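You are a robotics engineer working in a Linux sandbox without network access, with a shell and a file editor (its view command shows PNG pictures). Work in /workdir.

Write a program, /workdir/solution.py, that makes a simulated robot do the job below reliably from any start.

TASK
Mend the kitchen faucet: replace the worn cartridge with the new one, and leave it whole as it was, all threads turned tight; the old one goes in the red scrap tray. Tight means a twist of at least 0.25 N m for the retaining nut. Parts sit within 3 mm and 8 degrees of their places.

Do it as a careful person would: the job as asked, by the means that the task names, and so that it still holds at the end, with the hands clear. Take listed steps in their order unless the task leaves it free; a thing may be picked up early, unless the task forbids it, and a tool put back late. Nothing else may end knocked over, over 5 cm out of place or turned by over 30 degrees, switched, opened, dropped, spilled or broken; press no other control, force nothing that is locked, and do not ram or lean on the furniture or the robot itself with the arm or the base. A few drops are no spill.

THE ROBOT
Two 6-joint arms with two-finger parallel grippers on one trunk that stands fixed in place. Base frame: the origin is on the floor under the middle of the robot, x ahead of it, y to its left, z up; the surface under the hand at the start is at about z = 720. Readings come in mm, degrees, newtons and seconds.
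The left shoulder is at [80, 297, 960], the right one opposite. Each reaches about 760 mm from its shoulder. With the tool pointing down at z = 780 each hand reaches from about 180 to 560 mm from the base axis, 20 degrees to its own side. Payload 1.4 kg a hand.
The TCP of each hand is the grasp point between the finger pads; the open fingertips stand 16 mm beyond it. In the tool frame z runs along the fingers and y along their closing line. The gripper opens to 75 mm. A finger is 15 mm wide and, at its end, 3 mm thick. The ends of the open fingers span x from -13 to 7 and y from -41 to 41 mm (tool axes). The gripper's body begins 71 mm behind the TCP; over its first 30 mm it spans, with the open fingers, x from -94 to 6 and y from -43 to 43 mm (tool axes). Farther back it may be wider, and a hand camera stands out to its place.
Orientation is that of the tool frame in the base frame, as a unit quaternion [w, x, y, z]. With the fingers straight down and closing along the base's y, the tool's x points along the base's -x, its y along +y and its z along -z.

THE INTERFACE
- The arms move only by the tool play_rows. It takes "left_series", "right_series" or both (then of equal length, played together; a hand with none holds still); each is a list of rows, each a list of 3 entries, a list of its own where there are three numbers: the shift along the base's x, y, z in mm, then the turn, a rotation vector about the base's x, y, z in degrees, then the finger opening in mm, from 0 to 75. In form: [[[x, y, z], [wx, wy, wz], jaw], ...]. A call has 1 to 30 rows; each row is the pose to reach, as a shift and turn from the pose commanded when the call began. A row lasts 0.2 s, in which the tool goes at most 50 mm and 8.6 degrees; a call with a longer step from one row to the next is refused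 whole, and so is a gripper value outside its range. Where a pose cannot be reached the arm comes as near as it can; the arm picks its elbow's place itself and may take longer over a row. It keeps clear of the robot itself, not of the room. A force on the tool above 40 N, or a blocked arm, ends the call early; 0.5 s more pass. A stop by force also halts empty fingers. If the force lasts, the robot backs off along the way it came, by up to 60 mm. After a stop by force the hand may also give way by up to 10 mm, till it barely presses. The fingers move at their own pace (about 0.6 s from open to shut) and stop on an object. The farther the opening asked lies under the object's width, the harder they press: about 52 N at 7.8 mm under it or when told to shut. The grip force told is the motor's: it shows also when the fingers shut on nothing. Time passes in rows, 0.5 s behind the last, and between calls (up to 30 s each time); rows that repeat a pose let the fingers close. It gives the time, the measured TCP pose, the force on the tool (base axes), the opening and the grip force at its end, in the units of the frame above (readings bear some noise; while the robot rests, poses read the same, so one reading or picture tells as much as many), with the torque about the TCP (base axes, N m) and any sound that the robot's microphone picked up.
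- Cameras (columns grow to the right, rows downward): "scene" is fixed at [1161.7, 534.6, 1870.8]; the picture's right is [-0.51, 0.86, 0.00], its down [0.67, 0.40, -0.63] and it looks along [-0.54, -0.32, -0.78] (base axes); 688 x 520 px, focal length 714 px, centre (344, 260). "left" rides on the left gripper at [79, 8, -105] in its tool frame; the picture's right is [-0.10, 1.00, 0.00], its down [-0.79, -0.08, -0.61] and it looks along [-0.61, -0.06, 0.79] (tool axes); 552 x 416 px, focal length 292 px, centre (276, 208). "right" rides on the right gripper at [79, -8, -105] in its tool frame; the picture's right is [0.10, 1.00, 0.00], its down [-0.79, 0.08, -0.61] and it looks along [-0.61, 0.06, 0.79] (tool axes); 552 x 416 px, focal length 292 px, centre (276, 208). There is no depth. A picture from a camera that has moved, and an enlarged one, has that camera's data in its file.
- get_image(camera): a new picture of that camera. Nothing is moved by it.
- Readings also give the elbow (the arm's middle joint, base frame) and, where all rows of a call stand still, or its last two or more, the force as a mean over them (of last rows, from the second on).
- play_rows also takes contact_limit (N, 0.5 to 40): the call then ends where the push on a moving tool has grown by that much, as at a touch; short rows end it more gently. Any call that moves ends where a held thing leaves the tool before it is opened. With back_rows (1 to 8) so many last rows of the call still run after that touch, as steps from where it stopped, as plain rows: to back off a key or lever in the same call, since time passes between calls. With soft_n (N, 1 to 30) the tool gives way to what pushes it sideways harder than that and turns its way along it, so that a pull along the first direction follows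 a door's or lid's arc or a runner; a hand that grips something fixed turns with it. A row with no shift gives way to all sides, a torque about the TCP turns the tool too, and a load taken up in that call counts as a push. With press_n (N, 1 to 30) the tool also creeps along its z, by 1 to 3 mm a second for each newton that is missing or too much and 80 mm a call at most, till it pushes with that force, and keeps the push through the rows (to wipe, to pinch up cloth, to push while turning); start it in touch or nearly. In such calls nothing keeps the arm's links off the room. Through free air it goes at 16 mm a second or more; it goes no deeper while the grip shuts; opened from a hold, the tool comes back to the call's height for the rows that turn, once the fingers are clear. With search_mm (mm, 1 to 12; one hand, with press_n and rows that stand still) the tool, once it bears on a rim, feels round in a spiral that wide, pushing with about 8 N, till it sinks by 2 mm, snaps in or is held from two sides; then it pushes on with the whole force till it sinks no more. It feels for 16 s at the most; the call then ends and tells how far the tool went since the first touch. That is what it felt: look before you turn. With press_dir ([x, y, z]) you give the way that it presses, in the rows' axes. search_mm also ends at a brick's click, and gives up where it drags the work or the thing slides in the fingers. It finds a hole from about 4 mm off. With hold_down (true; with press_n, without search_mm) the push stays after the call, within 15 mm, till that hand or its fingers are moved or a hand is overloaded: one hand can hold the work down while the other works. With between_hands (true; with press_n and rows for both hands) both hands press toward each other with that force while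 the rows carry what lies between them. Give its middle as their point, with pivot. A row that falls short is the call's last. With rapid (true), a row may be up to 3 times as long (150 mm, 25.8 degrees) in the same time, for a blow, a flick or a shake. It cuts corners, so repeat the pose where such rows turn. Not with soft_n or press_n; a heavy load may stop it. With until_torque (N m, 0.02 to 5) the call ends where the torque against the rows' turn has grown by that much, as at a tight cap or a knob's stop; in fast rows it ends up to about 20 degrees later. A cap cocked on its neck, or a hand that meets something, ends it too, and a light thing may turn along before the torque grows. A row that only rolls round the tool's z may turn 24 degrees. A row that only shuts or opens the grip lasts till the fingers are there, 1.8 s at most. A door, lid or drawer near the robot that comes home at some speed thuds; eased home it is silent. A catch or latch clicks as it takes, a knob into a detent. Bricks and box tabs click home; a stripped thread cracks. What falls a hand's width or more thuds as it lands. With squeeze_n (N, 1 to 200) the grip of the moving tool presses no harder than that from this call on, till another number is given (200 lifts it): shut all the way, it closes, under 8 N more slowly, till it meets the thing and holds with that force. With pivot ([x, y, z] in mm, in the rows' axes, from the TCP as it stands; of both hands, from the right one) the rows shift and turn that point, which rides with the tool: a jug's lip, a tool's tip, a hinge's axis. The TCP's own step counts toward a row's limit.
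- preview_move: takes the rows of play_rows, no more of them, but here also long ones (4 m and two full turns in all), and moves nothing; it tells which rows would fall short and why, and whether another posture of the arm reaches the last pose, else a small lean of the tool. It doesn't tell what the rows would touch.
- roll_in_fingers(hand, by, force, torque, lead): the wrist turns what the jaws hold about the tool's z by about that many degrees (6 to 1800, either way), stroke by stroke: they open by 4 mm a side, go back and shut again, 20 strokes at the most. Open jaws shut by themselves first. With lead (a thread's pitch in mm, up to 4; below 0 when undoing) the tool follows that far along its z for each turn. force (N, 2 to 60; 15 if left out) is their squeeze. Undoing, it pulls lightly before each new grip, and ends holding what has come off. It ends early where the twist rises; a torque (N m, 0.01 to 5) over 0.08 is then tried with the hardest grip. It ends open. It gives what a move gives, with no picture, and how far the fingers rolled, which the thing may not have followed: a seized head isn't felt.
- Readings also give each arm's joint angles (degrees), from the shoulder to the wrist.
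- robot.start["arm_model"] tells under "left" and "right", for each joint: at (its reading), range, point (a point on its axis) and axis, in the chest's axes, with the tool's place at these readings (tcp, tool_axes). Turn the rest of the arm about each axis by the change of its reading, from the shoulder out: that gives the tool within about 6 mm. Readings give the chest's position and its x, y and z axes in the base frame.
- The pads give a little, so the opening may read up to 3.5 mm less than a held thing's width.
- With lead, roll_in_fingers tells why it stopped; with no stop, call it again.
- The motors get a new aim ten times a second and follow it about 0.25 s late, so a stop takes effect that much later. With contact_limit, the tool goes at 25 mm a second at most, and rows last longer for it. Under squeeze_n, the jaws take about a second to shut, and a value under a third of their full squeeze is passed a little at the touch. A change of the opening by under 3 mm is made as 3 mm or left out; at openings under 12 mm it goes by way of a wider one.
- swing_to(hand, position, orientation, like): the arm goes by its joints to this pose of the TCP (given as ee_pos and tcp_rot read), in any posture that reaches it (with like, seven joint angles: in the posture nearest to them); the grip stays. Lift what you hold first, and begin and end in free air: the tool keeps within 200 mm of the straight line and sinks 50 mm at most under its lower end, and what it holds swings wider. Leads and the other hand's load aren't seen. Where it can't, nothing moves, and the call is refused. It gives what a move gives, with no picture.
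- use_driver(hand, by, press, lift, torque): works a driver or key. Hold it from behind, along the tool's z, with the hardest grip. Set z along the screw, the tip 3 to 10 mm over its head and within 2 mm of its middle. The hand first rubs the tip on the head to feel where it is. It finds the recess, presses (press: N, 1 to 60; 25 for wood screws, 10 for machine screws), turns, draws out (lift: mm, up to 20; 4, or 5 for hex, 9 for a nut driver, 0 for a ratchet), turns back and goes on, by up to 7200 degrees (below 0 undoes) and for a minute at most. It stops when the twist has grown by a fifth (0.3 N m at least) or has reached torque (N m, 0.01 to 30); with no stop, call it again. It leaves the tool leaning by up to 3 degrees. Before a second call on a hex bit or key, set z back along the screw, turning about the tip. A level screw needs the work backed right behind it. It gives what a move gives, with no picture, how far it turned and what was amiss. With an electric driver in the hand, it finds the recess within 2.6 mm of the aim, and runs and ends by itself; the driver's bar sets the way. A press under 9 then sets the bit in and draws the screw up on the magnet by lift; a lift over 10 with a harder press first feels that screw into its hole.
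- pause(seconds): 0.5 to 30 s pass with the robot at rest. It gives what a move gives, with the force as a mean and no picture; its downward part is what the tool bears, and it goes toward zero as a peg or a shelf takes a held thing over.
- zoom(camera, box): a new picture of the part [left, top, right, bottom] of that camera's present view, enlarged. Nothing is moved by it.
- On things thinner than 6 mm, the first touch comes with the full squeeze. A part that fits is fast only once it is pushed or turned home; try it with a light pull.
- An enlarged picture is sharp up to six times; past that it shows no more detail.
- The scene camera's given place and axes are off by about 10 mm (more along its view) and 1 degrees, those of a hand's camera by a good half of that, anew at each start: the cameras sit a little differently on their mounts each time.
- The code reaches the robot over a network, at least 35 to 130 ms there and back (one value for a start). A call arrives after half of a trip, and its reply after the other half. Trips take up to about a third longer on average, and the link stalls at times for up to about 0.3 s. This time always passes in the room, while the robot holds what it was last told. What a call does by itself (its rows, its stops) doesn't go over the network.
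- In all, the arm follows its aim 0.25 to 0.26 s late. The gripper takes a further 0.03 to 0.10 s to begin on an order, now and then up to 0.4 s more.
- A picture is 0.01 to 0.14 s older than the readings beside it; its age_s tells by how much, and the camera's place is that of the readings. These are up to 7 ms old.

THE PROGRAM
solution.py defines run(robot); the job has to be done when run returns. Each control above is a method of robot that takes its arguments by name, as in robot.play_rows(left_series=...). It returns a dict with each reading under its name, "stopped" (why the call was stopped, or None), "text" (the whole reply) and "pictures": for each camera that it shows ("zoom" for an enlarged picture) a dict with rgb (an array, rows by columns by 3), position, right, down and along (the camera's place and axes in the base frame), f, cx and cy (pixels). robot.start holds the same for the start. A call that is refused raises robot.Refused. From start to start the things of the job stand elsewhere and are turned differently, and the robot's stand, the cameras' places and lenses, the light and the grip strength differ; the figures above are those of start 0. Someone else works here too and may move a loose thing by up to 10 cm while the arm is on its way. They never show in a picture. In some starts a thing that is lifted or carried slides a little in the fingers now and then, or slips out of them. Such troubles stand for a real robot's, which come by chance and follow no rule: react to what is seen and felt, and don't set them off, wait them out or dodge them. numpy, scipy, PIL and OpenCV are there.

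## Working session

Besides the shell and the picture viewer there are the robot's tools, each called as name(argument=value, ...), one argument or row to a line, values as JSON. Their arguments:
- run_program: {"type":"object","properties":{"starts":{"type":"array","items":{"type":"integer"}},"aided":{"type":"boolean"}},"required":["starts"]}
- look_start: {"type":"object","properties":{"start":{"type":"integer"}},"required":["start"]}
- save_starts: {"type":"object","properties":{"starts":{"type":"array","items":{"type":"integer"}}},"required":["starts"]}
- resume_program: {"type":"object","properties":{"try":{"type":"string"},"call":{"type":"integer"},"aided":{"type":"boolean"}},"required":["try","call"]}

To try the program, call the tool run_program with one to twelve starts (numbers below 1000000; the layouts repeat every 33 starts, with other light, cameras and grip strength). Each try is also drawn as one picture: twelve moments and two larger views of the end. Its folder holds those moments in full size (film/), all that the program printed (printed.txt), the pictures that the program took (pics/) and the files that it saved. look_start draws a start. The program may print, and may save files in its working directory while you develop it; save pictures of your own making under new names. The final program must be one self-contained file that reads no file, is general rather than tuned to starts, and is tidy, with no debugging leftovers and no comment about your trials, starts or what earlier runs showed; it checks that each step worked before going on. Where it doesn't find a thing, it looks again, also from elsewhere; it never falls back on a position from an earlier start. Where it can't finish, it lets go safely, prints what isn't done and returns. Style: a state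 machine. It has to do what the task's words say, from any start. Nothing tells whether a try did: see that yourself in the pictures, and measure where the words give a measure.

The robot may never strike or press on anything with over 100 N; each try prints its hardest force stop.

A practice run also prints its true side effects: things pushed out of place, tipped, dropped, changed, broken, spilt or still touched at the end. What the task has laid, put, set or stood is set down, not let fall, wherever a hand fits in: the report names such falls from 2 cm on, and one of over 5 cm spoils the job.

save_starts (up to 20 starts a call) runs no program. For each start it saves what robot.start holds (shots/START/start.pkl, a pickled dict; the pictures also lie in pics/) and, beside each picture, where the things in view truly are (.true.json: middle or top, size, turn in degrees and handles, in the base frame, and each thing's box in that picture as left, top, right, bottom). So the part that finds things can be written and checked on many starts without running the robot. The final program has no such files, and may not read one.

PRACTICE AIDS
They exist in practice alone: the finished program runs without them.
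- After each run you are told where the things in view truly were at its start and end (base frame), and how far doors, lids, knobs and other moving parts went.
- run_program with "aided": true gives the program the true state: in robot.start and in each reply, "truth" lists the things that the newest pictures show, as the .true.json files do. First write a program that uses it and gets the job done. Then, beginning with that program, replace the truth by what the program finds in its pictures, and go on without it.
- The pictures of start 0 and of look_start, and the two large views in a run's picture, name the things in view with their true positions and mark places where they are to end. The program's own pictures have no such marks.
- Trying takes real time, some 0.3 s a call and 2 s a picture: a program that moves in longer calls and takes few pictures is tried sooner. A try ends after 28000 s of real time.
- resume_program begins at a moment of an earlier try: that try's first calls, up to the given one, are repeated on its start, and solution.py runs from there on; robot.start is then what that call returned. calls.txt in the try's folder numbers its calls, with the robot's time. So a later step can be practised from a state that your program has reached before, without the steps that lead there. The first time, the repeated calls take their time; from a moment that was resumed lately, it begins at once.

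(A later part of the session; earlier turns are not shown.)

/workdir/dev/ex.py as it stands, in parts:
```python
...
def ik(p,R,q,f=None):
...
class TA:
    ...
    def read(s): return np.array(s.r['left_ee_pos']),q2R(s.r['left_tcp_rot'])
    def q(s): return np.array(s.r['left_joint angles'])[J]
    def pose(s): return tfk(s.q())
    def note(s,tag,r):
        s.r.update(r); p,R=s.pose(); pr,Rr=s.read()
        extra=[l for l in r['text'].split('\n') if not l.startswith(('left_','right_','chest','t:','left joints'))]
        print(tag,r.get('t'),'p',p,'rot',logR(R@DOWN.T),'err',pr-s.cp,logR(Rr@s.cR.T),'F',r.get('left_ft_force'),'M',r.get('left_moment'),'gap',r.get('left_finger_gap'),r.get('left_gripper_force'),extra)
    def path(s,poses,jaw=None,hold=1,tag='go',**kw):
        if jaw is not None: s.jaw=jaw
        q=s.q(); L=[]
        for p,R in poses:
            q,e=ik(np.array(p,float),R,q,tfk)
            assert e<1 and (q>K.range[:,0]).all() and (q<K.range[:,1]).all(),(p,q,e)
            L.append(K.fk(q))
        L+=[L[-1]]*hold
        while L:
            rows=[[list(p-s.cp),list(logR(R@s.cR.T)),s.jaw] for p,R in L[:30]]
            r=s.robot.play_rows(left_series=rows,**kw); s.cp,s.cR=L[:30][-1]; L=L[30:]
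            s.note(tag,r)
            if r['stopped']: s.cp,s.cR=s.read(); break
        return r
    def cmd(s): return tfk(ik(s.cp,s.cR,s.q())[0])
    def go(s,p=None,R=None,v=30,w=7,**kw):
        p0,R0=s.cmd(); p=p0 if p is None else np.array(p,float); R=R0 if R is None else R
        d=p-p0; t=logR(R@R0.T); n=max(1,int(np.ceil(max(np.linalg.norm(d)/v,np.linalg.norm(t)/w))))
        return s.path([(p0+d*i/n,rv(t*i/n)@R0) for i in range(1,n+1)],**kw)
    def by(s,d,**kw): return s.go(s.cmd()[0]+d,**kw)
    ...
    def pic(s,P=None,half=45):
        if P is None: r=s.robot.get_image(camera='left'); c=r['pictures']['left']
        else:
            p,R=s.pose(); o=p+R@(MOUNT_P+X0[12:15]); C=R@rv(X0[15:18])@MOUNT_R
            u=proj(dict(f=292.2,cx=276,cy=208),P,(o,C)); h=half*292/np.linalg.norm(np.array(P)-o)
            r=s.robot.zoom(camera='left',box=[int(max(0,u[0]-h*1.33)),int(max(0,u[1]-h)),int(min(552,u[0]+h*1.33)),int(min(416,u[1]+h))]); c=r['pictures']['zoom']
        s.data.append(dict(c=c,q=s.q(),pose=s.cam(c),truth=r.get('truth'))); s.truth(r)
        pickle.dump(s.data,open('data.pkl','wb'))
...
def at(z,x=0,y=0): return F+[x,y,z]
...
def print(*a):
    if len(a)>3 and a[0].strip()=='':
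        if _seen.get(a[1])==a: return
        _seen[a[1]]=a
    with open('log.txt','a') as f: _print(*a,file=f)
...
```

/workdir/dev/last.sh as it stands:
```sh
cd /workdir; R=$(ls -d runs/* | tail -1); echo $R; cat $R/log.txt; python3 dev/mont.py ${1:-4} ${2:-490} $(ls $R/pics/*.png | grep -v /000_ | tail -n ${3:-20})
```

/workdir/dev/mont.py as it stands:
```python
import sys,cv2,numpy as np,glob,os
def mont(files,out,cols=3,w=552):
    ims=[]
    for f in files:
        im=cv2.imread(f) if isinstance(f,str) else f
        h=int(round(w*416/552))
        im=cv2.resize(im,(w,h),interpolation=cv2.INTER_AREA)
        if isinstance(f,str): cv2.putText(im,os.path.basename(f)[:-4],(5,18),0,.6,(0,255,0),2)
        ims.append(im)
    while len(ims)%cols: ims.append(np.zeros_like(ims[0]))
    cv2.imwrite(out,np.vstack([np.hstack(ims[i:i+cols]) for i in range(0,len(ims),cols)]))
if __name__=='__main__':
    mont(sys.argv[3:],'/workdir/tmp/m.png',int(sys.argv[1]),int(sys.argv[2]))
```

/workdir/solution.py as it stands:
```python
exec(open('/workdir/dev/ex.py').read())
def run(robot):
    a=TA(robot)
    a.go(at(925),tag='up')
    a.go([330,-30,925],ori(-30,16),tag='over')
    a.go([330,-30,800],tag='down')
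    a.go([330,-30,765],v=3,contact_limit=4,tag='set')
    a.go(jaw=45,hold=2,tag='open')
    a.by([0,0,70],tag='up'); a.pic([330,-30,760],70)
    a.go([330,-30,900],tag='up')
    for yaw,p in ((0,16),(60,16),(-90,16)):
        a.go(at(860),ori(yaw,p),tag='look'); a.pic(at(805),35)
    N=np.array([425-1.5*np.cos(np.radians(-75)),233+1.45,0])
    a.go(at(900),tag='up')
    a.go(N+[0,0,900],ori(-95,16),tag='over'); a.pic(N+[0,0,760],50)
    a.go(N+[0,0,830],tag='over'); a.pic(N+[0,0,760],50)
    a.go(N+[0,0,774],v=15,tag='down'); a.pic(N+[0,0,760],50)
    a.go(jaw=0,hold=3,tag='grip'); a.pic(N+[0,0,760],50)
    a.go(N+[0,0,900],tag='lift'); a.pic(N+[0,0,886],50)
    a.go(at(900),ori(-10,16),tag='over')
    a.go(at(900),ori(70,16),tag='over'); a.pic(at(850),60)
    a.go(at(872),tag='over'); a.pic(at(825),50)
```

resume_program(
  try="011_start0",
  call=201,
  aided=true,
)

```text
start 0: the program crashed; ended at 293 s after 10 calls; force stops 0; side effects: fc worn was dropped, not set down; picture: runs/012_start0/film.png
truly, at the start (base frame, mm): new cartridge middle [425.0, 233.0, 760.0], turned 15.0 degrees; dome cover middle [480.0, 120.0, 817.0], turned 180.0 degrees; lever handle middle [480.0, 156.0, 857.0], turned 180.0 degrees; red scrap tray top [330.0, -30.0, 724.0], turned 177.0 degrees; scrap tray middle [330.0, -30.0, 737.0], turned 177.0 degrees; faucet leaflet middle [632.0, -142.0, 853.0], turned 173.0 degrees
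truly, at the end (base frame, mm): new cartridge middle [425.0, 233.0, 760.0], turned 15.0 degrees; nylon ring middle [581.0, 193.0, 724.0], turned -180.0 degrees; retaining nut middle [340.0, 198.0, 732.0], turned 134.0 degrees; limit ring middle [499.0, 261.0, 724.0], turned -166.0 degrees; dome cover middle [326.0, 273.0, 742.0], turned -166.0 degrees; lever handle middle [549.0, 265.0, 730.0], turned -128.0 degrees; worn cartridge middle [423.0, 9.0, 739.0], turned -178.0 degrees; red scrap tray top [328.0, -32.0, 724.0], turned 176.0 degrees; short edge trim middle [707.0, 125.0, 740.0], turned -90.0 degrees; scrap tray middle [328.0, -32.0, 737.0], turned 176.0 degrees; long edge trim middle [759.0, 125.0, 740.0], turned -90.0 degrees; tee spacer middle [815.0, 225.0, 745.0], turned 180.0 degrees; tee spacer middle [815.0, 170.0, 745.0], turned 180.0 degrees; tee spacer middle [815.0, 115.0, 745.0], turned 180.0 degrees; tee spacer middle [870.0, 225.0, 745.0], turned 180.0 degrees; tee spacer middle [870.0, 170.0, 745.0], turned 180.0 degrees
Traceback (most recent call last):
  File "solution.py", line 12, in run
    a.go(at(860),ori(yaw,p),tag='look'); a.pic(at(805),35)
                                         ~~~~~^^^^^^^^^^^^
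  File "<string>", line 54, in pic
Refused: -102 is not a number from 0 to 416
```

```bash
cd /workdir; sh dev/last.sh 3 490 3 | cut -c1-400; tail -n 12 runs/012_start0/calls.txt
```

```text
runs/012_start0
up 283.4 p [480.39 120.26 924.41] rot [  0.28 -15.71  -0.29] err [ 0.29  0.41 -0.48] [ 0. -0. -0.] F [0.6, 0.1, -1.0] M [-0.01, -0.04, -0.02] gap 22.6 51.9 []
over 284.8 p [417.37  59.64 925.02] rot [ -1.63 -15.37 -12.21] err [88.46 89.66  0.41] [ 0.14  0.58 17.82] F [1.5, -1.9, -0.5] M [0.0, 0.0, -0.02] gap 22.6 51.6 ['left hand out of reach, approached as far as the arm can: row 4 (row 4: the arm would meet the other arm; short by 19.0 mm and 2.0 degrees)']
down 285.6 p [416.91  58.97 911.56] rot [ -1.8  -15.64 -12.19] err [ 88.18  89.13 112.13] [-0.16  0.23 17.7 ] F [0.3, 0.3, -0.7] M [-0.02, 0.03, 0.01] gap 22.6 52.4 ['left hand out of reach, approached as far as the arm can: row 1 (row 1: the arm would meet the other arm; short by 9.0 mm and 0.0 degrees)']
set 286.9 p [416.62  59.17 908.68] rot [ -1.75 -15.55 -12.2 ] err [ 88.33  89.23 145.26] [-0.23  0.15 17.7 ] F [0.8, -1.0, -0.8] M [0.01, -0.01, -0.01] gap 22.6 52.1 ['left hand out of reach, approached as far as the arm can: row 3 (row 3: the arm would meet the other arm; short by 5.0 mm and 0.0 degrees)']
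open 288.3 p [416.69  59.27 908.69] rot [ -1.5  -15.69 -12.26] err [ 88.54  89.22 145.26] [-0.03 -0.02 17.62] F [-0.8, 1.1, -0.3] M [0.0, 0.02, 0.01] gap 44.6 0.1 ['heard: thud']
up 289.1 p [416.69  59.27 908.69] rot [ -1.5  -15.69 -12.26] err [88.15 89.7  74.63] [ 0.07 -0.01 17.61] F [-0.8, 0.5, 0.6] M [0.01, 0.02, 0.01] gap 44.6 0.1 ['left hand out of reach, approached as far as the arm can: row 1 (row 1: the arm would meet the other arm; short by 25.0 mm and 0.0 degrees)']
       new cartridge [425.0, 233.0, 760.0] [35.0, 38.0, 80.0] yaw 15.0 tilt 0 [720.0, 800.0]
       nylon ring [581.0, 193.0, 724.0] [39.0, 39.0, 9.0] yaw -180.0 tilt 0 [720.0, 729.0]
       retaining nut [340.0, 198.0, 732.0] [50.0, 50.0, 25.0] yaw 134.0 tilt 0 [720.0, 745.0]
       limit ring [499.0, 261.0, 724.0] [38.0, 38.0, 9.0] yaw -166.0 tilt 0 [720.0, 729.0]
       dome cover [326.0, 273.0, 742.0] [56.0, 56.0, 45.0] yaw -166.0 tilt 0 [720.0, 765.0]
       lever handle [549.0, 265.0, 730.0] [36.0, 108.0, 33.0] yaw -128.0 tilt 19 [696.0, 764.0]
       worn cartridge [423.0, 9.0, 739.0] [35.0, 38.0, 80.0] yaw -178.0 tilt 90 [714.0, 764.0]
up 290.6 p [418.15  61.07 974.7 ] rot [ -1.73 -16.23 -12.02] err [88.56 91.79 74.57] [-0.21 -0.18 17.81] F [-0.8, 0.5, -1.1] M [-0.02, -0.02, 0.0] gap 44.6 0.0 []
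look 293.1 p [569.45 207.49 929.82] rot [  2.07 -16.72  17.05] err [89.28 87.98 69.45] [-0.31 -0.64 16.94] F [-1.7, 0.1, 0.5] M [0.0, -0.04, -0.04] gap 44.6 0.0 []
199 280.5 s zoom
200 282.3 s play_rows
201 282.4 s zoom
202 283.4 s play_rows
203 284.8 s play_rows
204 285.6 s play_rows
205 286.9 s play_rows
206 288.3 s play_rows
207 289.1 s play_rows
208 289.2 s zoom
209 290.6 s play_rows
210 293.1 s play_rows
```

View /workdir/runs/012_start0/film.png

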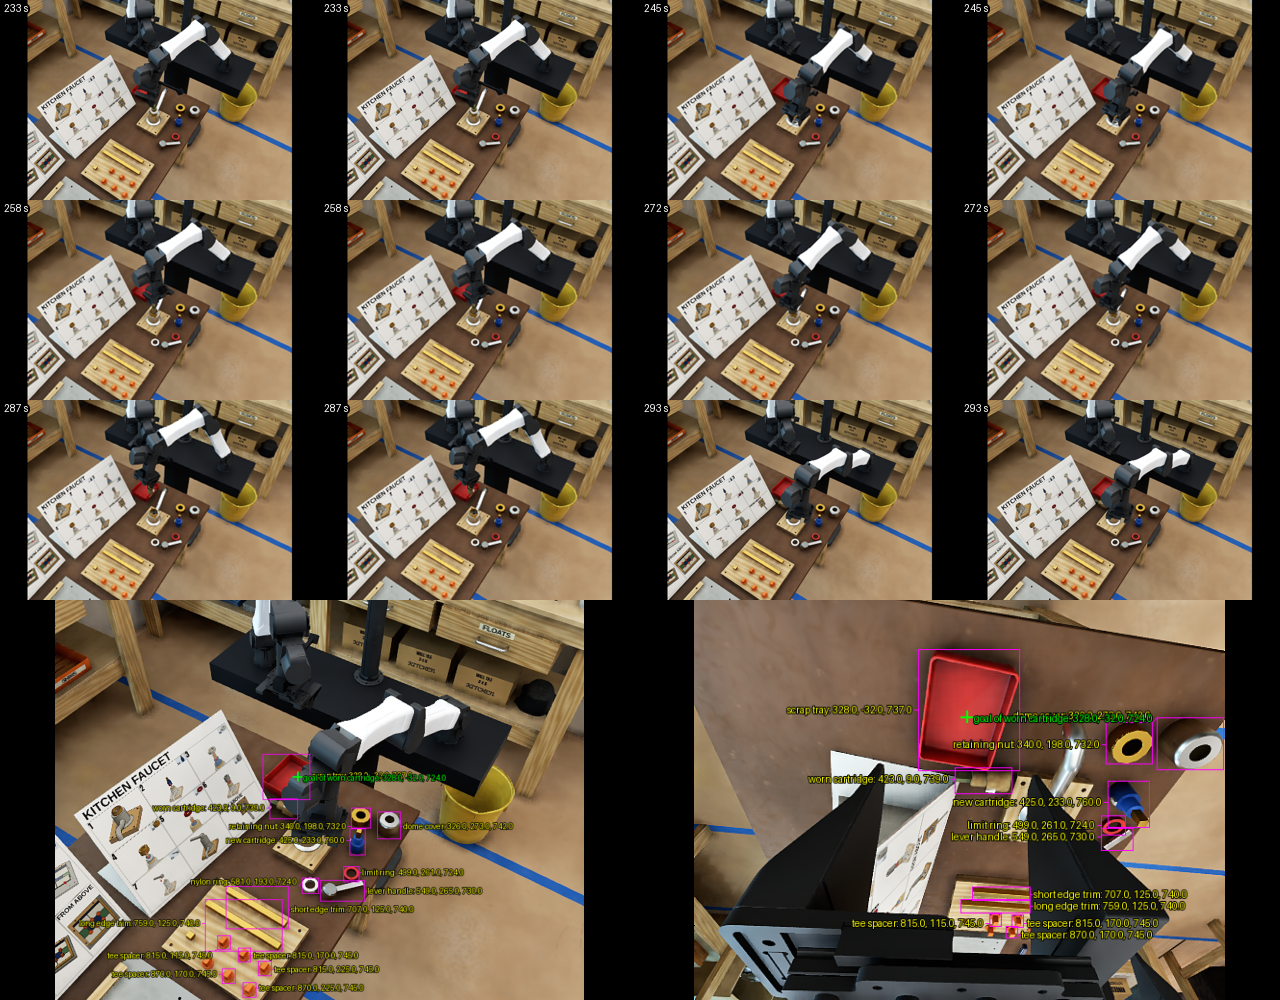

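```bash
cd /workdir; python3 - <<'E'
s=open('dev/ex.py').read()
s=s.replace("            if r['stopped']: s.cp,s.cR=s.read(); break","            assert 'out of reach' not in r['text'], r['text']\n            if r['stopped']: s.cp,s.cR=s.read(); break")
open('dev/ex.py','w').write(s)
s=open('solution.py').read()
s=s.replace("    a.go(at(925),tag='up')\n","    robot.play_rows(right_series=[[[-7*i,-35*i,2*i],[0,0,-5*i],75] for i in range(1,11)])\n    a.go(at(925),tag='up')\n")
open('solution.py','w').write(s)
E
```

```text
(no output)
```

resume_program(
  try="011_start0",
  call=201,
  aided=true,
)

```text
start 0: the program ran to its end; ended at 326 s after 31 calls; force stops 0; side effects: fc cartridge is still touched; picture: runs/013_start0/film.png
truly, at the start (base frame, mm): new cartridge middle [425.0, 233.0, 760.0], turned 15.0 degrees; dome cover middle [480.0, 120.0, 817.0], turned 180.0 degrees; lever handle middle [480.0, 156.0, 857.0], turned 180.0 degrees; red scrap tray top [330.0, -30.0, 724.0], turned 177.0 degrees; scrap tray middle [330.0, -30.0, 737.0], turned 177.0 degrees; faucet leaflet middle [632.0, -142.0, 853.0], turned 173.0 degrees
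truly, at the end (base frame, mm): new cartridge middle [476.0, 123.0, 857.0], turned 179.0 degrees; nylon ring middle [581.0, 193.0, 724.0], turned -180.0 degrees; retaining nut middle [340.0, 198.0, 732.0], turned 134.0 degrees; limit ring middle [499.0, 261.0, 724.0], turned -166.0 degrees; dome cover middle [326.0, 273.0, 742.0], turned -166.0 degrees; lever handle middle [549.0, 265.0, 730.0], turned -128.0 degrees; worn cartridge middle [330.0, -24.0, 764.0], turned 150.0 degrees; red scrap tray top [330.0, -30.0, 724.0], turned 177.0 degrees; scrap tray middle [330.0, -30.0, 737.0], turned 177.0 degrees; short edge trim middle [707.0, 125.0, 740.0], turned -90.0 degrees; faucet leaflet middle [632.0, -142.0, 853.0], turned 173.0 degrees; long edge trim middle [759.0, 125.0, 740.0], turned -90.0 degrees; tee spacer middle [815.0, 115.0, 745.0], turned 180.0 degrees; tee spacer middle [815.0, 170.0, 745.0], turned 180.0 degrees; tee spacer middle [815.0, 225.0, 745.0], turned 180.0 degrees; corner block middle [843.0, 45.0, 740.0], turned -90.0 degrees
```

```bash
cd /workdir; sh dev/last.sh 4 490 11 | cut -c1-240; tail -n 2 runs/013_start0/calls.txt
```

```text
runs/013_start0
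up 286.0 p [480.39 120.26 924.41] rot [  0.28 -15.71  -0.29] err [ 0.49  0.11 -0.38] [ 0. -0. -0.] F [-0.4, 0.0, -1.2] M [0.0, -0.02, 0.01] gap 22.6 52.1 []
over 288.5 p [330.19 -28.19 929.92] rot [ -4.48 -15.74 -29.47] err [0.36 1.66 4.91] [-0.31 -0.13  0.27] F [1.2, -0.7, -0.4] M [0.0, -0.03, 0.01] gap 22.6 51.6 []
down 290.4 p [331.25 -30.33 806.73] rot [ -4.54 -15.95 -29.44] err [ 1.18 -0.37  6.73] [-0.47 -0.26  0.27] F [0.1, 0.7, 0.8] M [0.02, -0.01, -0.02] gap 22.6 52.1 []
set 293.0 p [330.09 -29.24 782.1 ] rot [ -4.59 -15.87 -29.55] err [ 0.53  0.63 17.26] [-0.52 -0.22  0.27] F [-1.4, 1.2, 0.9] M [-0.02, 0.02, 0.01] gap 22.6 51.7 ["stopped in row 10 (left hand): the force on the tool changed by as much as wa
open 294.4 p [330.09 -29.24 782.1 ] rot [ -4.59 -15.87 -29.55] err [-0.2 -0.2  0.1] [-0.  0.  0.] F [0.7, 0.1, -0.1] M [0.01, 0.01, 0.01] gap 44.6 0.1 []
up 295.8 p [330.32 -27.07 850.6 ] rot [ -4.39 -15.66 -29.47] err [-0.4   1.98 -1.63] [0.28 0.19 0.01] F [-0.8, -0.1, -1.5] M [-0.01, -0.04, 0.0] gap 44.6 0.1 []
       new cartridge [425.0, 233.0, 760.0] [35.0, 38.0, 80.0] yaw 15.0 tilt 0 [720.0, 800.0]
       nylon ring [581.0, 193.0, 724.0] [39.0, 39.0, 9.0] yaw -180.0 tilt 0 [720.0, 729.0]
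       retaining nut [340.0, 198.0, 732.0] [50.0, 50.0, 25.0] yaw 134.0 tilt 0 [720.0, 745.0]
       limit ring [499.0, 261.0, 724.0] [38.0, 38.0, 9.0] yaw -166.0 tilt 0 [720.0, 729.0]
       dome cover [326.0, 273.0, 742.0] [56.0, 56.0, 45.0] yaw -166.0 tilt 0 [720.0, 765.0]
       lever handle [549.0, 265.0, 730.0] [36.0, 108.0, 33.0] yaw -128.0 tilt 19 [696.0, 764.0]
       worn cartridge [330.0, -24.0, 764.0] [35.0, 38.0, 80.0] yaw 150.0 tilt 0 [724.0, 804.0]
up 297.1 p [328.73 -28.62 896.07] rot [ -4.39 -15.6  -29.78] err [-1.65  1.3  -4.28] [ 0.41  0.32 -0.32] F [-0.1, -0.3, -0.2] M [0.0, -0.02, -0.04] gap 44.6 0.0 []
look 299.5 p [479.84 117.43 859.78] rot [ -0.01 -15.97  -0.39] err [-0.42 -3.02 -0.25] [ 0.09  0.02 -0.42] F [0.6, -0.1, 1.4] M [0.01, 0.0, 0.0] gap 44.6 0.1 []
look 302.3 p [479.72 118.02 861.17] rot [  8.16 -14.34  59.26] err [-0.41 -1.65  0.67] [-0.2   0.09 -0.32] F [-0.9, 1.1, 0.0] M [-0.03, -0.02, -0.01] gap 44.6 0.0 []
look 307.7 p [480.11 120.01 860.89] rot [-11.91 -12.42 -89.21] err [ 0.06 -0.44  0.99] [ 0.54 -0.34  0.15] F [-0.6, 2.0, 0.4] M [-0.01, 0.0, 0.0] gap 44.6 0.1 []
up 309.0 p [480.55 119.   898.8 ] rot [-12.08 -11.99 -89.37] err [ 0.66 -1.43 -1.2 ] [0.64 0.08 0.09] F [-0.2, 0.0, -0.3] M [0.02, -0.01, 0.01] gap 44.6 0.0 []
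over 310.8 p [424.6  234.87 900.34] rot [-12.81 -11.88 -94.06] err [0.02 0.37 0.09] [ 0.43 -0.14  0.31] F [2.5, 0.0, 0.5] M [-0.01, -0.01, -0.01] gap 44.6 0.1 []
over 312.3 p [425.99 235.31 832.39] rot [-12.8  -11.9  -94.35] err [1.56 0.7  2.17] [ 0.42 -0.17 -0.03] F [-0.3, 0.2, 0.2] M [0.01, -0.01, 0.01] gap 44.6 0.1 []
down 314.1 p [424.07 234.99 775.43] rot [-12.62 -12.14 -94.49] err [-0.66  0.55  1.12] [ 0.38 -0.35 -0.04] F [-1.4, 0.1, 0.9] M [-0.01, 0.04, -0.01] gap 44.6 0.1 []
grip 315.8 p [424.2  233.97 774.65] rot [-12.69 -11.89 -94.67] err [-0.45 -0.35  0.52] [ 0.57 -0.22 -0.14] F [0.1, 0.2, 3.4] M [-0.04, 0.07, 0.0] gap 22.6 51.7 []
       new cartridge [423.0, 233.0, 760.0] [35.0, 38.0, 80.0] yaw 15.0 tilt 0 [720.0, 800.0]
lift 317.7 p [423.4  234.8  897.19] rot [-13.06 -11.76 -94.51] err [-1.39 -0.04 -2.81] [ 0.45  0.12 -0.22] F [-0.4, 1.0, -0.8] M [0.0, 0.01, -0.01] gap 22.6 51.9 []
       new cartridge [423.0, 233.0, 883.0] [35.0, 38.0, 80.0] yaw 14.0 tilt 0 [843.0, 923.0]
over 321.3 p [479.99 118.91 899.82] rot [ -1.52 -15.78 -10.57] err [ 0.19 -0.53 -0.7 ] [ 0.07  0.15 -0.49] F [-1.6, 1.3, -1.1] M [0.01, 0.0, -0.03] gap 22.6 51.6 []
over 324.6 p [479.34 119.67 900.65] rot [  9.41 -13.77  69.23] err [-0.46  0.11  0.69] [-0.34 -0.04 -0.35] F [-2.0, 1.0, -0.9] M [0.01, -0.01, -0.02] gap 22.6 52.4 []
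       new cartridge [479.0, 121.0, 887.0] [35.0, 38.0, 80.0] yaw 179.0 tilt 0 [847.0, 927.0]
over 325.8 p [476.14 121.07 871.  ] rot [  9.75 -13.57  69.28] err [-4.09  0.57 -1.38] [-0.19  0.34 -0.3 ] F [-1.4, -0.2, -0.9] M [0.01, 0.02, -0.03] gap 22.6 52.3 []
       new cartridge [476.0, 123.0, 857.0] [35.0, 38.0, 80.0] yaw 179.0 tilt 1 [816.0, 897.0]
231 325.8 s play_rows
232 325.9 s zoom
```

View /workdir/tmp/m.png

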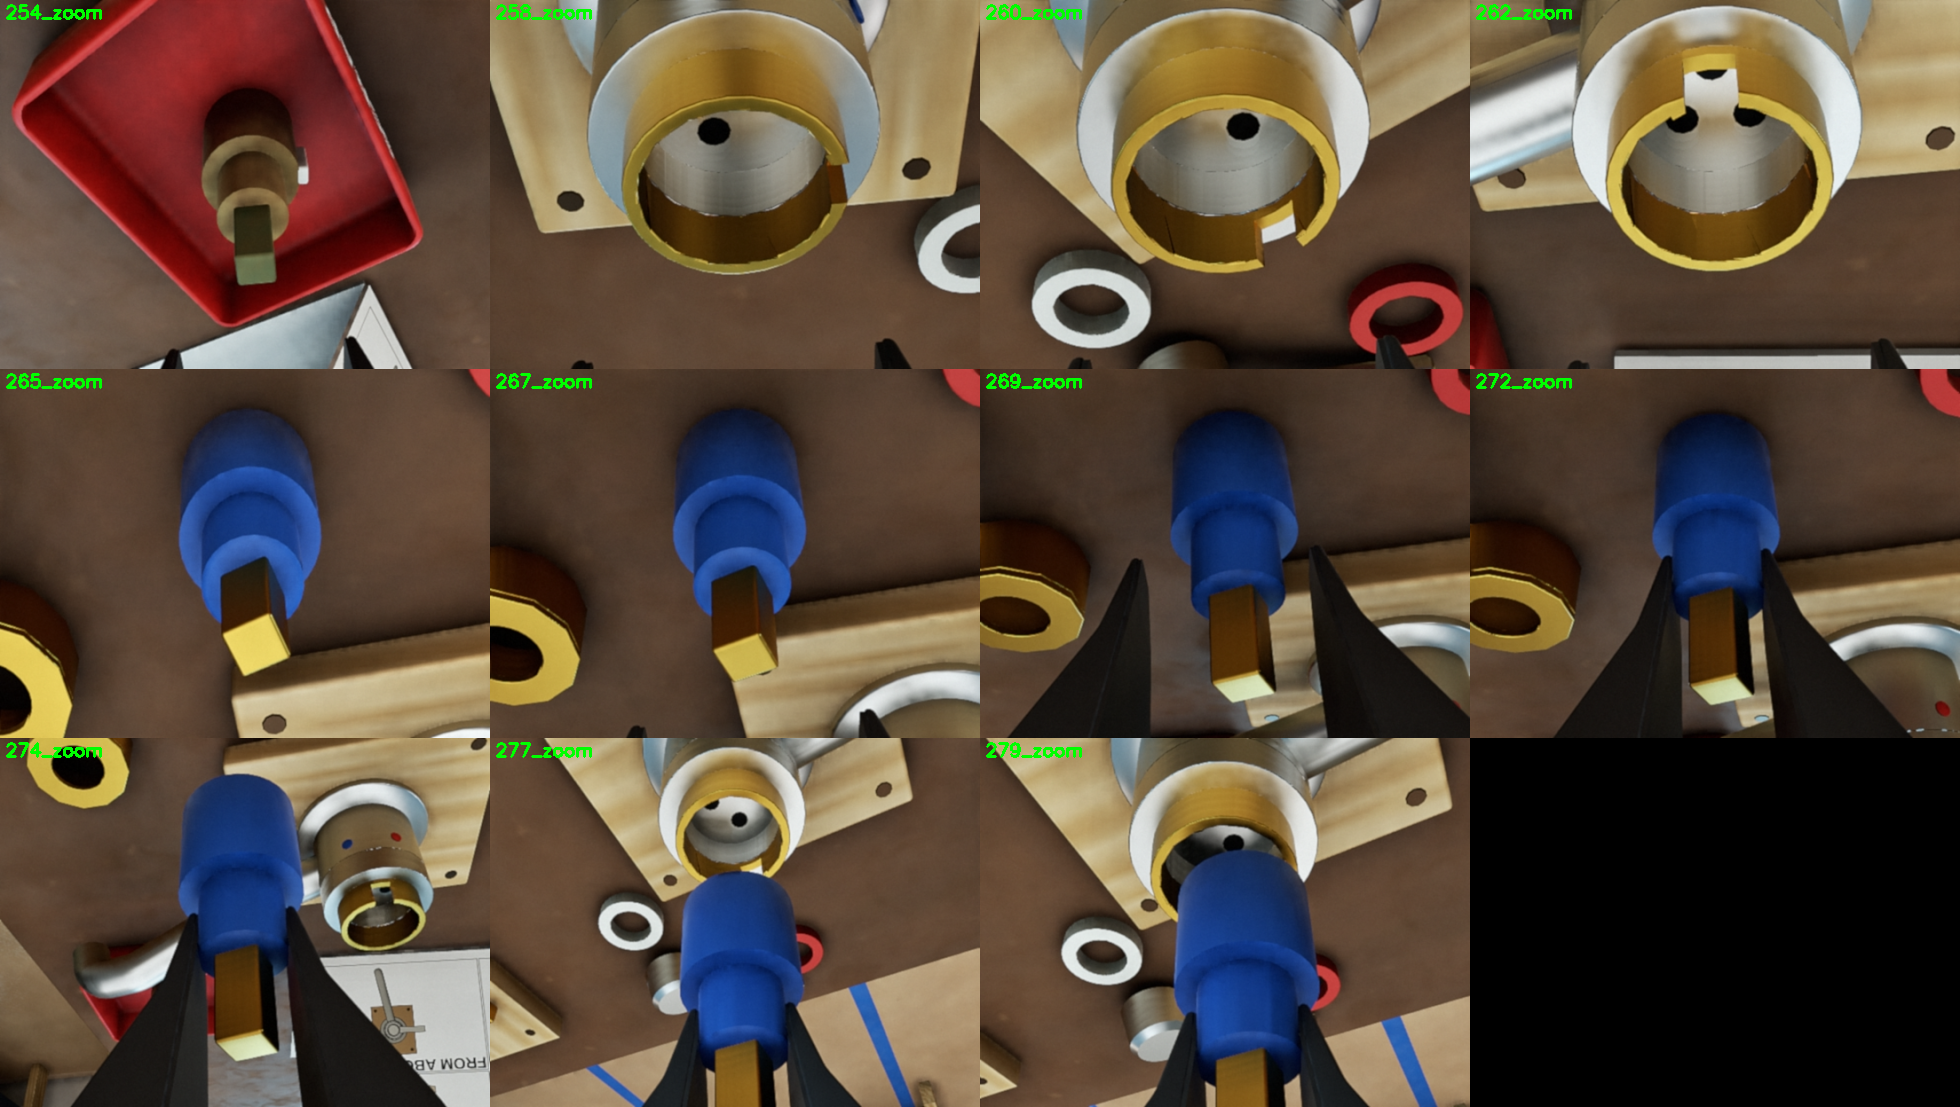

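```bash
cd /workdir; cat >> dev/ex.py <<'E'
def still(a,n=3,tag='still',**kw):
    r=a.robot.play_rows(left_series=[[[0,0,0],[0,0,0],a.jaw]]*n,**kw); a.note(tag,r); a.cp,a.cR=a.read(); return r
def servo(a,p,R=None,tol=.5,n=6,tag='servo'):
    for i in range(n):
        e=np.array(p)-a.pose()[0]
        if np.linalg.norm(e[:2])<tol and abs(e[2])<1.5: break
        a.go(a.cmd()[0]+e*.9,R,tag=tag)
E
cat > solution.py <<'E'
exec(open('/workdir/dev/ex.py').read())
def run(robot):
    a=TA(robot)
    a.by([0,0,-12],v=2,contact_limit=3,tag='touch'); a.pic(at(815),45)
    still(a,press_n=8,search_mm=6,press_dir=[0,0,-1],tag='search'); a.pic(at(815),45)
    still(a,tag='after')
E
```

```text
(no output)
```

resume_program(
  try="013_start0",
  call=232,
  aided=true,
)

```text
start 0: the program ran to its end; ended at 347 s after 5 calls; force stops 0; side effects: fc cartridge is still touched; picture: runs/014_start0/film.png
truly, at the start (base frame, mm): new cartridge middle [425.0, 233.0, 760.0], turned 15.0 degrees; dome cover middle [480.0, 120.0, 817.0], turned 180.0 degrees; lever handle middle [480.0, 156.0, 857.0], turned 180.0 degrees; red scrap tray top [330.0, -30.0, 724.0], turned 177.0 degrees; scrap tray middle [330.0, -30.0, 737.0], turned 177.0 degrees; faucet leaflet middle [632.0, -142.0, 853.0], turned 173.0 degrees
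truly, at the end (base frame, mm): new cartridge middle [478.0, 126.0, 848.0], turned 179.0 degrees; nylon ring middle [581.0, 193.0, 724.0], turned -180.0 degrees; retaining nut middle [340.0, 198.0, 732.0], turned 134.0 degrees; limit ring middle [499.0, 261.0, 724.0], turned -166.0 degrees; dome cover middle [326.0, 273.0, 742.0], turned -166.0 degrees; lever handle middle [549.0, 265.0, 730.0], turned -128.0 degrees; worn cartridge middle [330.0, -24.0, 764.0], turned 150.0 degrees; scrap tray middle [330.0, -30.0, 737.0], turned 177.0 degrees; short edge trim middle [707.0, 125.0, 740.0], turned -90.0 degrees; long edge trim middle [759.0, 125.0, 740.0], turned -90.0 degrees; faucet leaflet middle [632.0, -142.0, 853.0], turned 173.0 degrees; tee spacer middle [815.0, 115.0, 745.0], turned 180.0 degrees; tee spacer middle [815.0, 170.0, 745.0], turned 180.0 degrees; tee spacer middle [815.0, 225.0, 745.0], turned 180.0 degrees; corner block middle [843.0, 45.0, 740.0], turned -90.0 degrees; tee spacer middle [870.0, 115.0, 745.0], turned 180.0 degrees
```

```bash
cd /workdir; sh dev/last.sh 2 490 2 | cut -c1-500; tail -n 2 $(ls -d runs/* | tail -1)/calls.txt
```

```text
runs/014_start0
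touch 328.1 p [477.85 119.47 861.93] rot [  9.63 -13.64  69.29] err [ 2.07 -1.09  3.33] [-0.13 -0.23 -0.03] F [0.0, 1.1, 1.0] M [0.0, 0.05, 0.01] gap 22.6 51.8 ["stopped in row 7 (left hand): the force on the tool changed by as much as was asked; the commanded pose now lies on the row's line, as far along as the tool got"]
       new cartridge [478.0, 122.0, 848.0] [35.0, 38.0, 80.0] yaw 179.0 tilt 0 [808.0, 888.0]
       nylon ring [581.0, 193.0, 724.0] [39.0, 39.0, 9.0] yaw -180.0 tilt 0 [720.0, 729.0]
       retaining nut [340.0, 198.0, 732.0] [50.0, 50.0, 25.0] yaw 134.0 tilt 0 [720.0, 745.0]
       limit ring [499.0, 261.0, 724.0] [38.0, 38.0, 9.0] yaw -166.0 tilt 0 [720.0, 729.0]
       dome cover [326.0, 273.0, 742.0] [56.0, 56.0, 45.0] yaw -166.0 tilt 0 [720.0, 765.0]
       lever handle [549.0, 265.0, 730.0] [36.0, 108.0, 33.0] yaw -128.0 tilt 19 [696.0, 764.0]
       worn cartridge [330.0, -24.0, 764.0] [35.0, 38.0, 80.0] yaw 150.0 tilt 0 [724.0, 804.0]
search 345.4 p [478.66 126.39 861.57] rot [  8.04 -12.5   69.53] err [ 0.4  7.4 -0.8] [-1.81  0.17  0.14] F [-3.7, -2.0, 9.0] M [-0.01, 0.09, 0.01] gap 22.6 52.5 ['the left tool went since the first touch: [-0.6, 4.4, 0.4]']
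       new cartridge [478.0, 126.0, 848.0] [35.0, 38.0, 80.0] yaw 179.0 tilt 2 [808.0, 889.0]
after 346.7 p [478.51 126.45 860.83] rot [  8.13 -12.44  69.52] err [0.1 0.  0. ] [0. 0. 0.] F [-3.0, -2.0, 8.7] M [0.03, 0.11, 0.06] gap 22.6 52.2 []
236 345.5 s zoom
237 346.7 s play_rows
```

```bash
cd /workdir; cat > solution.py <<'E'
exec(open('/workdir/dev/ex.py').read())
def run(robot):
    a=TA(robot)
    def rows(L,tag):
        p0,R0=a.read()
        r=robot.play_rows(left_series=[[list(map(float,d)),[0,0,0],0] for d in L]); a.r.update(r); a.cp=a.cp+L[-1]
        p,R=a.read(); q=ik(p,R,a.q())[0]; qc=ik(a.cp,a.cR,a.q())[0]
        print(tag,r['t'],'moved',p-p0,'err',p-a.cp,'qerr',q-qc,'F',r['left_ft_force'])
    rows([[0,0,10]]*2,'up')
    for i in range(3): rows([[0,0,0]]*3,'wait')
    for ax in range(3):
        for s in (1,-1):
            for i in range(6):
                d=np.zeros(3); d[ax]=s*1.; rows([d],'step%d%+d'%(ax,s))
    for amp in (3,5,3):
        rows([amp*(1-i/10)*(-1)**i*np.array([1,1,1.]) for i in range(11)],'dither')
        rows([[5,5,0]],'off')
    for amp in (4,4):
        rows([amp*(1-i/20)*np.cos(i*np.pi/2)*np.array([1,1,1.]) for i in range(21)],'dither2')
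        rows([[-5,-5,0]],'off')
E
```

```text
(no output)
```

resume_program(
  try="013_start0",
  call=232,
)

```text
start 0: the program ran to its end; ended at 382 s after 50 calls; force stops 0; side effects: fc cartridge is still touched; picture: runs/015_start0/film.png
truly, at the start (base frame, mm): new cartridge middle [425.0, 233.0, 760.0], turned 15.0 degrees; dome cover middle [480.0, 120.0, 817.0], turned 180.0 degrees; lever handle middle [480.0, 156.0, 857.0], turned 180.0 degrees; red scrap tray top [330.0, -30.0, 724.0], turned 177.0 degrees; scrap tray middle [330.0, -30.0, 737.0], turned 177.0 degrees; faucet leaflet middle [632.0, -142.0, 853.0], turned 173.0 degrees
truly, at the end (base frame, mm): new cartridge middle [483.0, 128.0, 865.0], turned 179.0 degrees; nylon ring middle [581.0, 193.0, 724.0], turned -180.0 degrees; retaining nut middle [340.0, 198.0, 732.0], turned 134.0 degrees; limit ring middle [499.0, 261.0, 724.0], turned -166.0 degrees; dome cover middle [326.0, 273.0, 742.0], turned -166.0 degrees; lever handle middle [549.0, 265.0, 730.0], turned -128.0 degrees; worn cartridge middle [330.0, -24.0, 764.0], turned 150.0 degrees; red scrap tray top [330.0, -30.0, 724.0], turned 177.0 degrees; short edge trim middle [707.0, 125.0, 740.0], turned -90.0 degrees; scrap tray middle [330.0, -30.0, 737.0], turned 177.0 degrees; long edge trim middle [759.0, 125.0, 740.0], turned -90.0 degrees; faucet leaflet middle [632.0, -142.0, 853.0], turned 173.0 degrees; tee spacer middle [815.0, 115.0, 745.0], turned 180.0 degrees; tee spacer middle [815.0, 170.0, 745.0], turned 180.0 degrees; tee spacer middle [815.0, 225.0, 745.0], turned 180.0 degrees; corner block middle [843.0, 45.0, 740.0], turned -90.0 degrees
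```

```bash
cd /workdir; cat $(ls -d runs/* | tail -1)/log.txt
```

```text
up 326.9 moved [ 0.7 -0.9  8.3] err [ 0.7 -0.9 -1.7] qerr [ 0.08  0.13  0.16 -0.42  0.03  0.16] F [-0.6, -0.4, -1.6]
wait 328.1 moved [0.1 0.  0.1] err [ 0.8 -0.9 -1.6] qerr [ 0.07  0.16  0.1  -0.38  0.03  0.15] F [-0.1, 0.0, -0.8]
wait 329.3 moved [ 0.  -0.1  0.1] err [ 0.8 -1.  -1.5] qerr [ 0.09  0.17  0.06 -0.35  0.03  0.17] F [0.2, 0.4, -1.1]
wait 330.5 moved [0.1 0.  0. ] err [ 0.9 -1.  -1.5] qerr [ 0.08  0.19  0.02 -0.34  0.03  0.16] F [-0.1, 0.8, -0.3]
step0+1 331.3 moved [ 2.1 -0.1  1.8] err [ 2.  -1.1  0.3] qerr [ 0.    0.01 -0.08 -0.44 -0.06  0.04] F [-2.1, 1.3, -0.4]
step0+1 332.1 moved [1.2 0.2 0.2] err [ 2.2 -0.9  0.5] qerr [-0.    0.14 -0.35 -0.18  0.01  0.2 ] F [-1.2, 1.1, -1.1]
step0+1 332.9 moved [ 1.  -0.1  0.1] err [ 2.2 -1.   0.6] qerr [ 0.01  0.15 -0.39 -0.15  0.01  0.21] F [-1.1, 0.4, -1.2]
step0+1 333.7 moved [1.  0.  0.4] err [ 2.2 -1.   1. ] qerr [ 0.01  0.14 -0.47 -0.06  0.01  0.21] F [-1.9, 0.4, -0.6]
step0+1 334.5 moved [ 1.6 -0.4  0.3] err [ 2.8 -1.4  1.3] qerr [ 0.02  0.35 -0.89  0.16  0.01  0.23] F [-2.8, -0.3, -0.8]
step0+1 335.3 moved [ 1.1 -0.5 -0.4] err [ 2.9 -1.9  0.9] qerr [ 0.09  0.25 -0.63 -0.15  0.04  0.28] F [-2.0, 0.3, -1.6]
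step0-1 336.1 moved [-0.4 -0.4  0.2] err [ 3.5 -2.3  1.1] qerr [ 0.11  0.45 -1.02  0.05  0.04  0.29] F [1.2, -0.5, -1.1]
step0-1 336.9 moved [-0.1  0.  -0.2] err [ 4.4 -2.3  0.9] qerr [ 0.05  0.87 -1.71  0.46  0.01  0.26] F [0.2, 0.3, 0.4]
step0-1 337.7 moved [0. 0. 0.] err [ 5.4 -2.3  0.9] qerr [-0.    1.12 -2.14  0.63  0.01  0.2 ] F [1.1, -0.7, -1.2]
step0-1 338.6 moved [-2.9  0.7 -1.3] err [ 3.5 -1.6 -0.4] qerr [ 0.03  1.2  -1.99  0.9   0.05  0.14] F [-1.2, 0.9, -0.4]
step0-1 339.4 moved [-0.8 -0.7 -0.3] err [ 3.7 -2.3 -0.7] qerr [ 0.1   1.34 -2.16  0.94  0.06  0.12] F [2.2, -0.4, 0.3]
step0-1 340.2 moved [-1.1  1.4 -0.5] err [ 3.6 -0.9 -1.2] qerr [-0.11  1.4  -2.15  1.05 -0.08  0.03] F [1.2, -1.3, -0.7]
step1+1 341.0 moved [-0.5  0.9  0.8] err [ 3.1 -1.  -0.4] qerr [-0.03  1.19 -1.95  1.05  0.02  0.26] F [2.6, -0.9, 0.0]
step1+1 341.8 moved [0.  1.1 0. ] err [ 3.1 -0.9 -0.4] qerr [-0.08  1.24 -2.05  1.14 -0.07  0.22] F [0.6, -1.0, 0.0]
step1+1 342.6 moved [-0.1  0.8 -0.2] err [ 3.  -1.1 -0.6] qerr [-0.03  1.36 -2.21  1.29 -0.01  0.29] F [2.1, -1.3, -0.7]
step1+1 343.4 moved [0.1 0.6 0.1] err [ 3.1 -1.5 -0.5] qerr [ 0.02  1.43 -2.34  1.37 -0.01  0.33] F [2.7, -1.3, 0.2]
step1+1 344.2 moved [ 0.3  1.9 -0.6] err [ 3.4 -0.6 -1.1] qerr [-0.1   1.41 -2.16  1.19 -0.01  0.21] F [1.8, -1.3, -0.7]
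step1+1 345.1 moved [ 0.1  1.7 -0.2] err [ 3.5  0.1 -1.3] qerr [-0.19  1.35 -2.02  1.08 -0.01  0.12] F [2.2, -1.4, 0.0]
step1-1 345.9 moved [ 0.6 -1.6  1.4] err [ 4.1 -0.5  0.1] qerr [-0.16  1.24 -2.15  1.06 -0.04  0.12] F [-0.6, -1.0, -0.8]
step1-1 346.7 moved [ 0.4 -0.6  0.3] err [ 4.5 -0.1  0.4] qerr [-0.21  1.1  -1.98  0.86 -0.    0.04] F [-0.7, 0.7, -0.4]
step1-1 347.5 moved [-0.5 -0.9 -0.2] err [4.  0.  0.2] qerr [-0.16  0.9  -1.6   0.61  0.1  -0.01] F [-1.0, 0.8, -1.7]
step1-1 348.3 moved [-0.4 -1.2  0.3] err [ 3.6 -0.2  0.5] qerr [-0.18  0.79 -1.46  0.53 -0.06 -0.2 ] F [-1.1, -0.2, -0.6]
step1-1 349.1 moved [ 0.3 -1.5  0.1] err [ 3.9 -0.7  0.6] qerr [-0.14  0.92 -1.72  0.66 -0.06 -0.16] F [-2.7, 1.8, -0.9]
step1-1 349.9 moved [ 0.  -0.4  0.4] err [ 3.9 -0.1  1. ] qerr [-0.17  0.77 -1.55  0.58  0.03 -0.2 ] F [0.1, 1.4, 0.0]
step2+1 350.7 moved [-0.9  0.4  0.5] err [3.  0.3 0.5] qerr [-0.19  0.7  -1.31  0.57 -0.   -0.19] F [1.4, -0.5, 0.0]
step2+1 351.5 moved [ 0.8 -0.9  2. ] err [ 3.8 -0.6  1.5] qerr [-0.11  0.8  -1.72  0.73  0.03 -0.13] F [-0.9, 1.0, 0.0]
step2+1 352.3 moved [0.6 0.2 1.4] err [ 4.4 -0.4  1.9] qerr [-0.16  0.93 -2.03  0.9   0.03 -0.19] F [-1.7, 1.2, -1.0]
step2+1 353.1 moved [ 0.  -0.1  0.1] err [ 4.4 -0.5  1. ] qerr [-0.17  0.84 -1.67  0.52 -0.03 -0.21] F [-2.0, 0.4, -0.4]
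step2+1 353.9 moved [-0.6 -0.3  1.1] err [ 3.8 -0.8  1.1] qerr [-0.09  0.85 -1.71  0.67  0.03 -0.11] F [-1.1, 1.4, -0.8]
step2+1 354.7 moved [-1.3  0.4 -0.9] err [ 2.5 -0.4 -0.8] qerr [-0.09  0.89 -1.35  0.6  -0.03 -0.08] F [1.5, -0.8, -1.1]
step2-1 355.5 moved [ 0.3 -0.4  0.3] err [ 2.8 -0.8  0.5] qerr [-0.05  0.79 -1.48  0.67 -0.   -0.05] F [-0.8, 1.1, -2.0]
step2-1 356.3 moved [-0.1  0.3 -0.2] err [ 2.7 -0.5  1.3] qerr [-0.08  0.71 -1.52  0.79 -0.   -0.08] F [0.5, -1.2, -0.6]
step2-1 357.1 moved [-0.2  0.  -1.5] err [ 2.5 -0.5  0.8] qerr [-0.08  0.87 -1.68  0.93 -0.04 -0.23] F [0.6, -0.4, -1.1]
step2-1 357.9 moved [ 0.5  0.2 -1.2] err [ 3.  -0.3  0.6] qerr [-0.12  0.77 -1.46  0.66 -0.   -0.12] F [1.6, -0.3, -1.0]
step2-1 358.7 moved [ 0.   0.3 -1.1] err [3.  0.  0.5] qerr [-0.17  0.92 -1.7   0.9  -0.04 -0.15] F [-1.2, 0.3, 0.1]
step2-1 359.5 moved [ 0.1 -0.5 -0.3] err [ 3.1 -0.5  1.2] qerr [-0.1   0.8  -1.66  0.83 -0.   -0.1 ] F [-0.4, -0.1, -0.5]
dither 362.3 moved [ 0.3 -0.8  0.3] err [ 3.4 -1.3  1.5] qerr [-0.04  0.85 -1.81  0.84 -0.06 -0.06] F [0.1, -0.3, -0.5]
off 363.1 moved [ 5.6  4.4 -0.5] err [ 4.  -1.9  1. ] qerr [ 0.02  0.89 -1.76  0.67 -0.03  0.41] F [-1.4, 1.3, -1.4]
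dither 365.9 moved [-2.   1.4 -2.1] err [ 2.  -0.5 -1.1] qerr [-0.03  0.89 -1.29  0.67  0.02  0.1 ] F [1.3, -0.4, -0.4]
off 366.7 moved [5.8 4.8 2.1] err [ 2.8 -0.7  1. ] qerr [-0.04  0.57 -1.22  0.53  0.03  0.36] F [-1.3, 1.0, -1.1]
dither 369.5 moved [-0.2  0.9 -0.3] err [2.6 0.2 0.7] qerr [-0.15  0.64 -1.27  0.61 -0.01 -0.05] F [-0.5, 0.2, -0.3]
off 370.3 moved [5.3 3.8 0.4] err [ 2.9 -1.   1.1] qerr [ 0.01  0.45 -1.04  0.31  0.06  0.39] F [-2.0, -0.1, -1.4]
dither2 375.1 moved [-0.3  0.7 -1.1] err [ 2.6 -0.3  0. ] qerr [-0.09  0.91 -1.6   0.85 -0.03  0.18] F [-0.2, -0.1, -0.7]
off 375.9 moved [-6.1 -4.2 -1.1] err [ 1.5  0.5 -1.1] qerr [-0.16  0.75 -1.05  0.58 -0.07 -0.18] F [1.9, -1.4, -0.5]
dither2 380.7 moved [ 2.  -1.3  2.5] err [ 3.5 -0.8  1.4] qerr [-0.07  0.97 -2.01  1.04  0.    0.09] F [-0.5, -0.5, -1.9]
off 381.5 moved [-6.1 -4.2 -2.1] err [ 2.4  0.  -0.7] qerr [-0.11  0.94 -1.47  0.74  0.03 -0.24] F [2.1, -0.3, -0.4]
```

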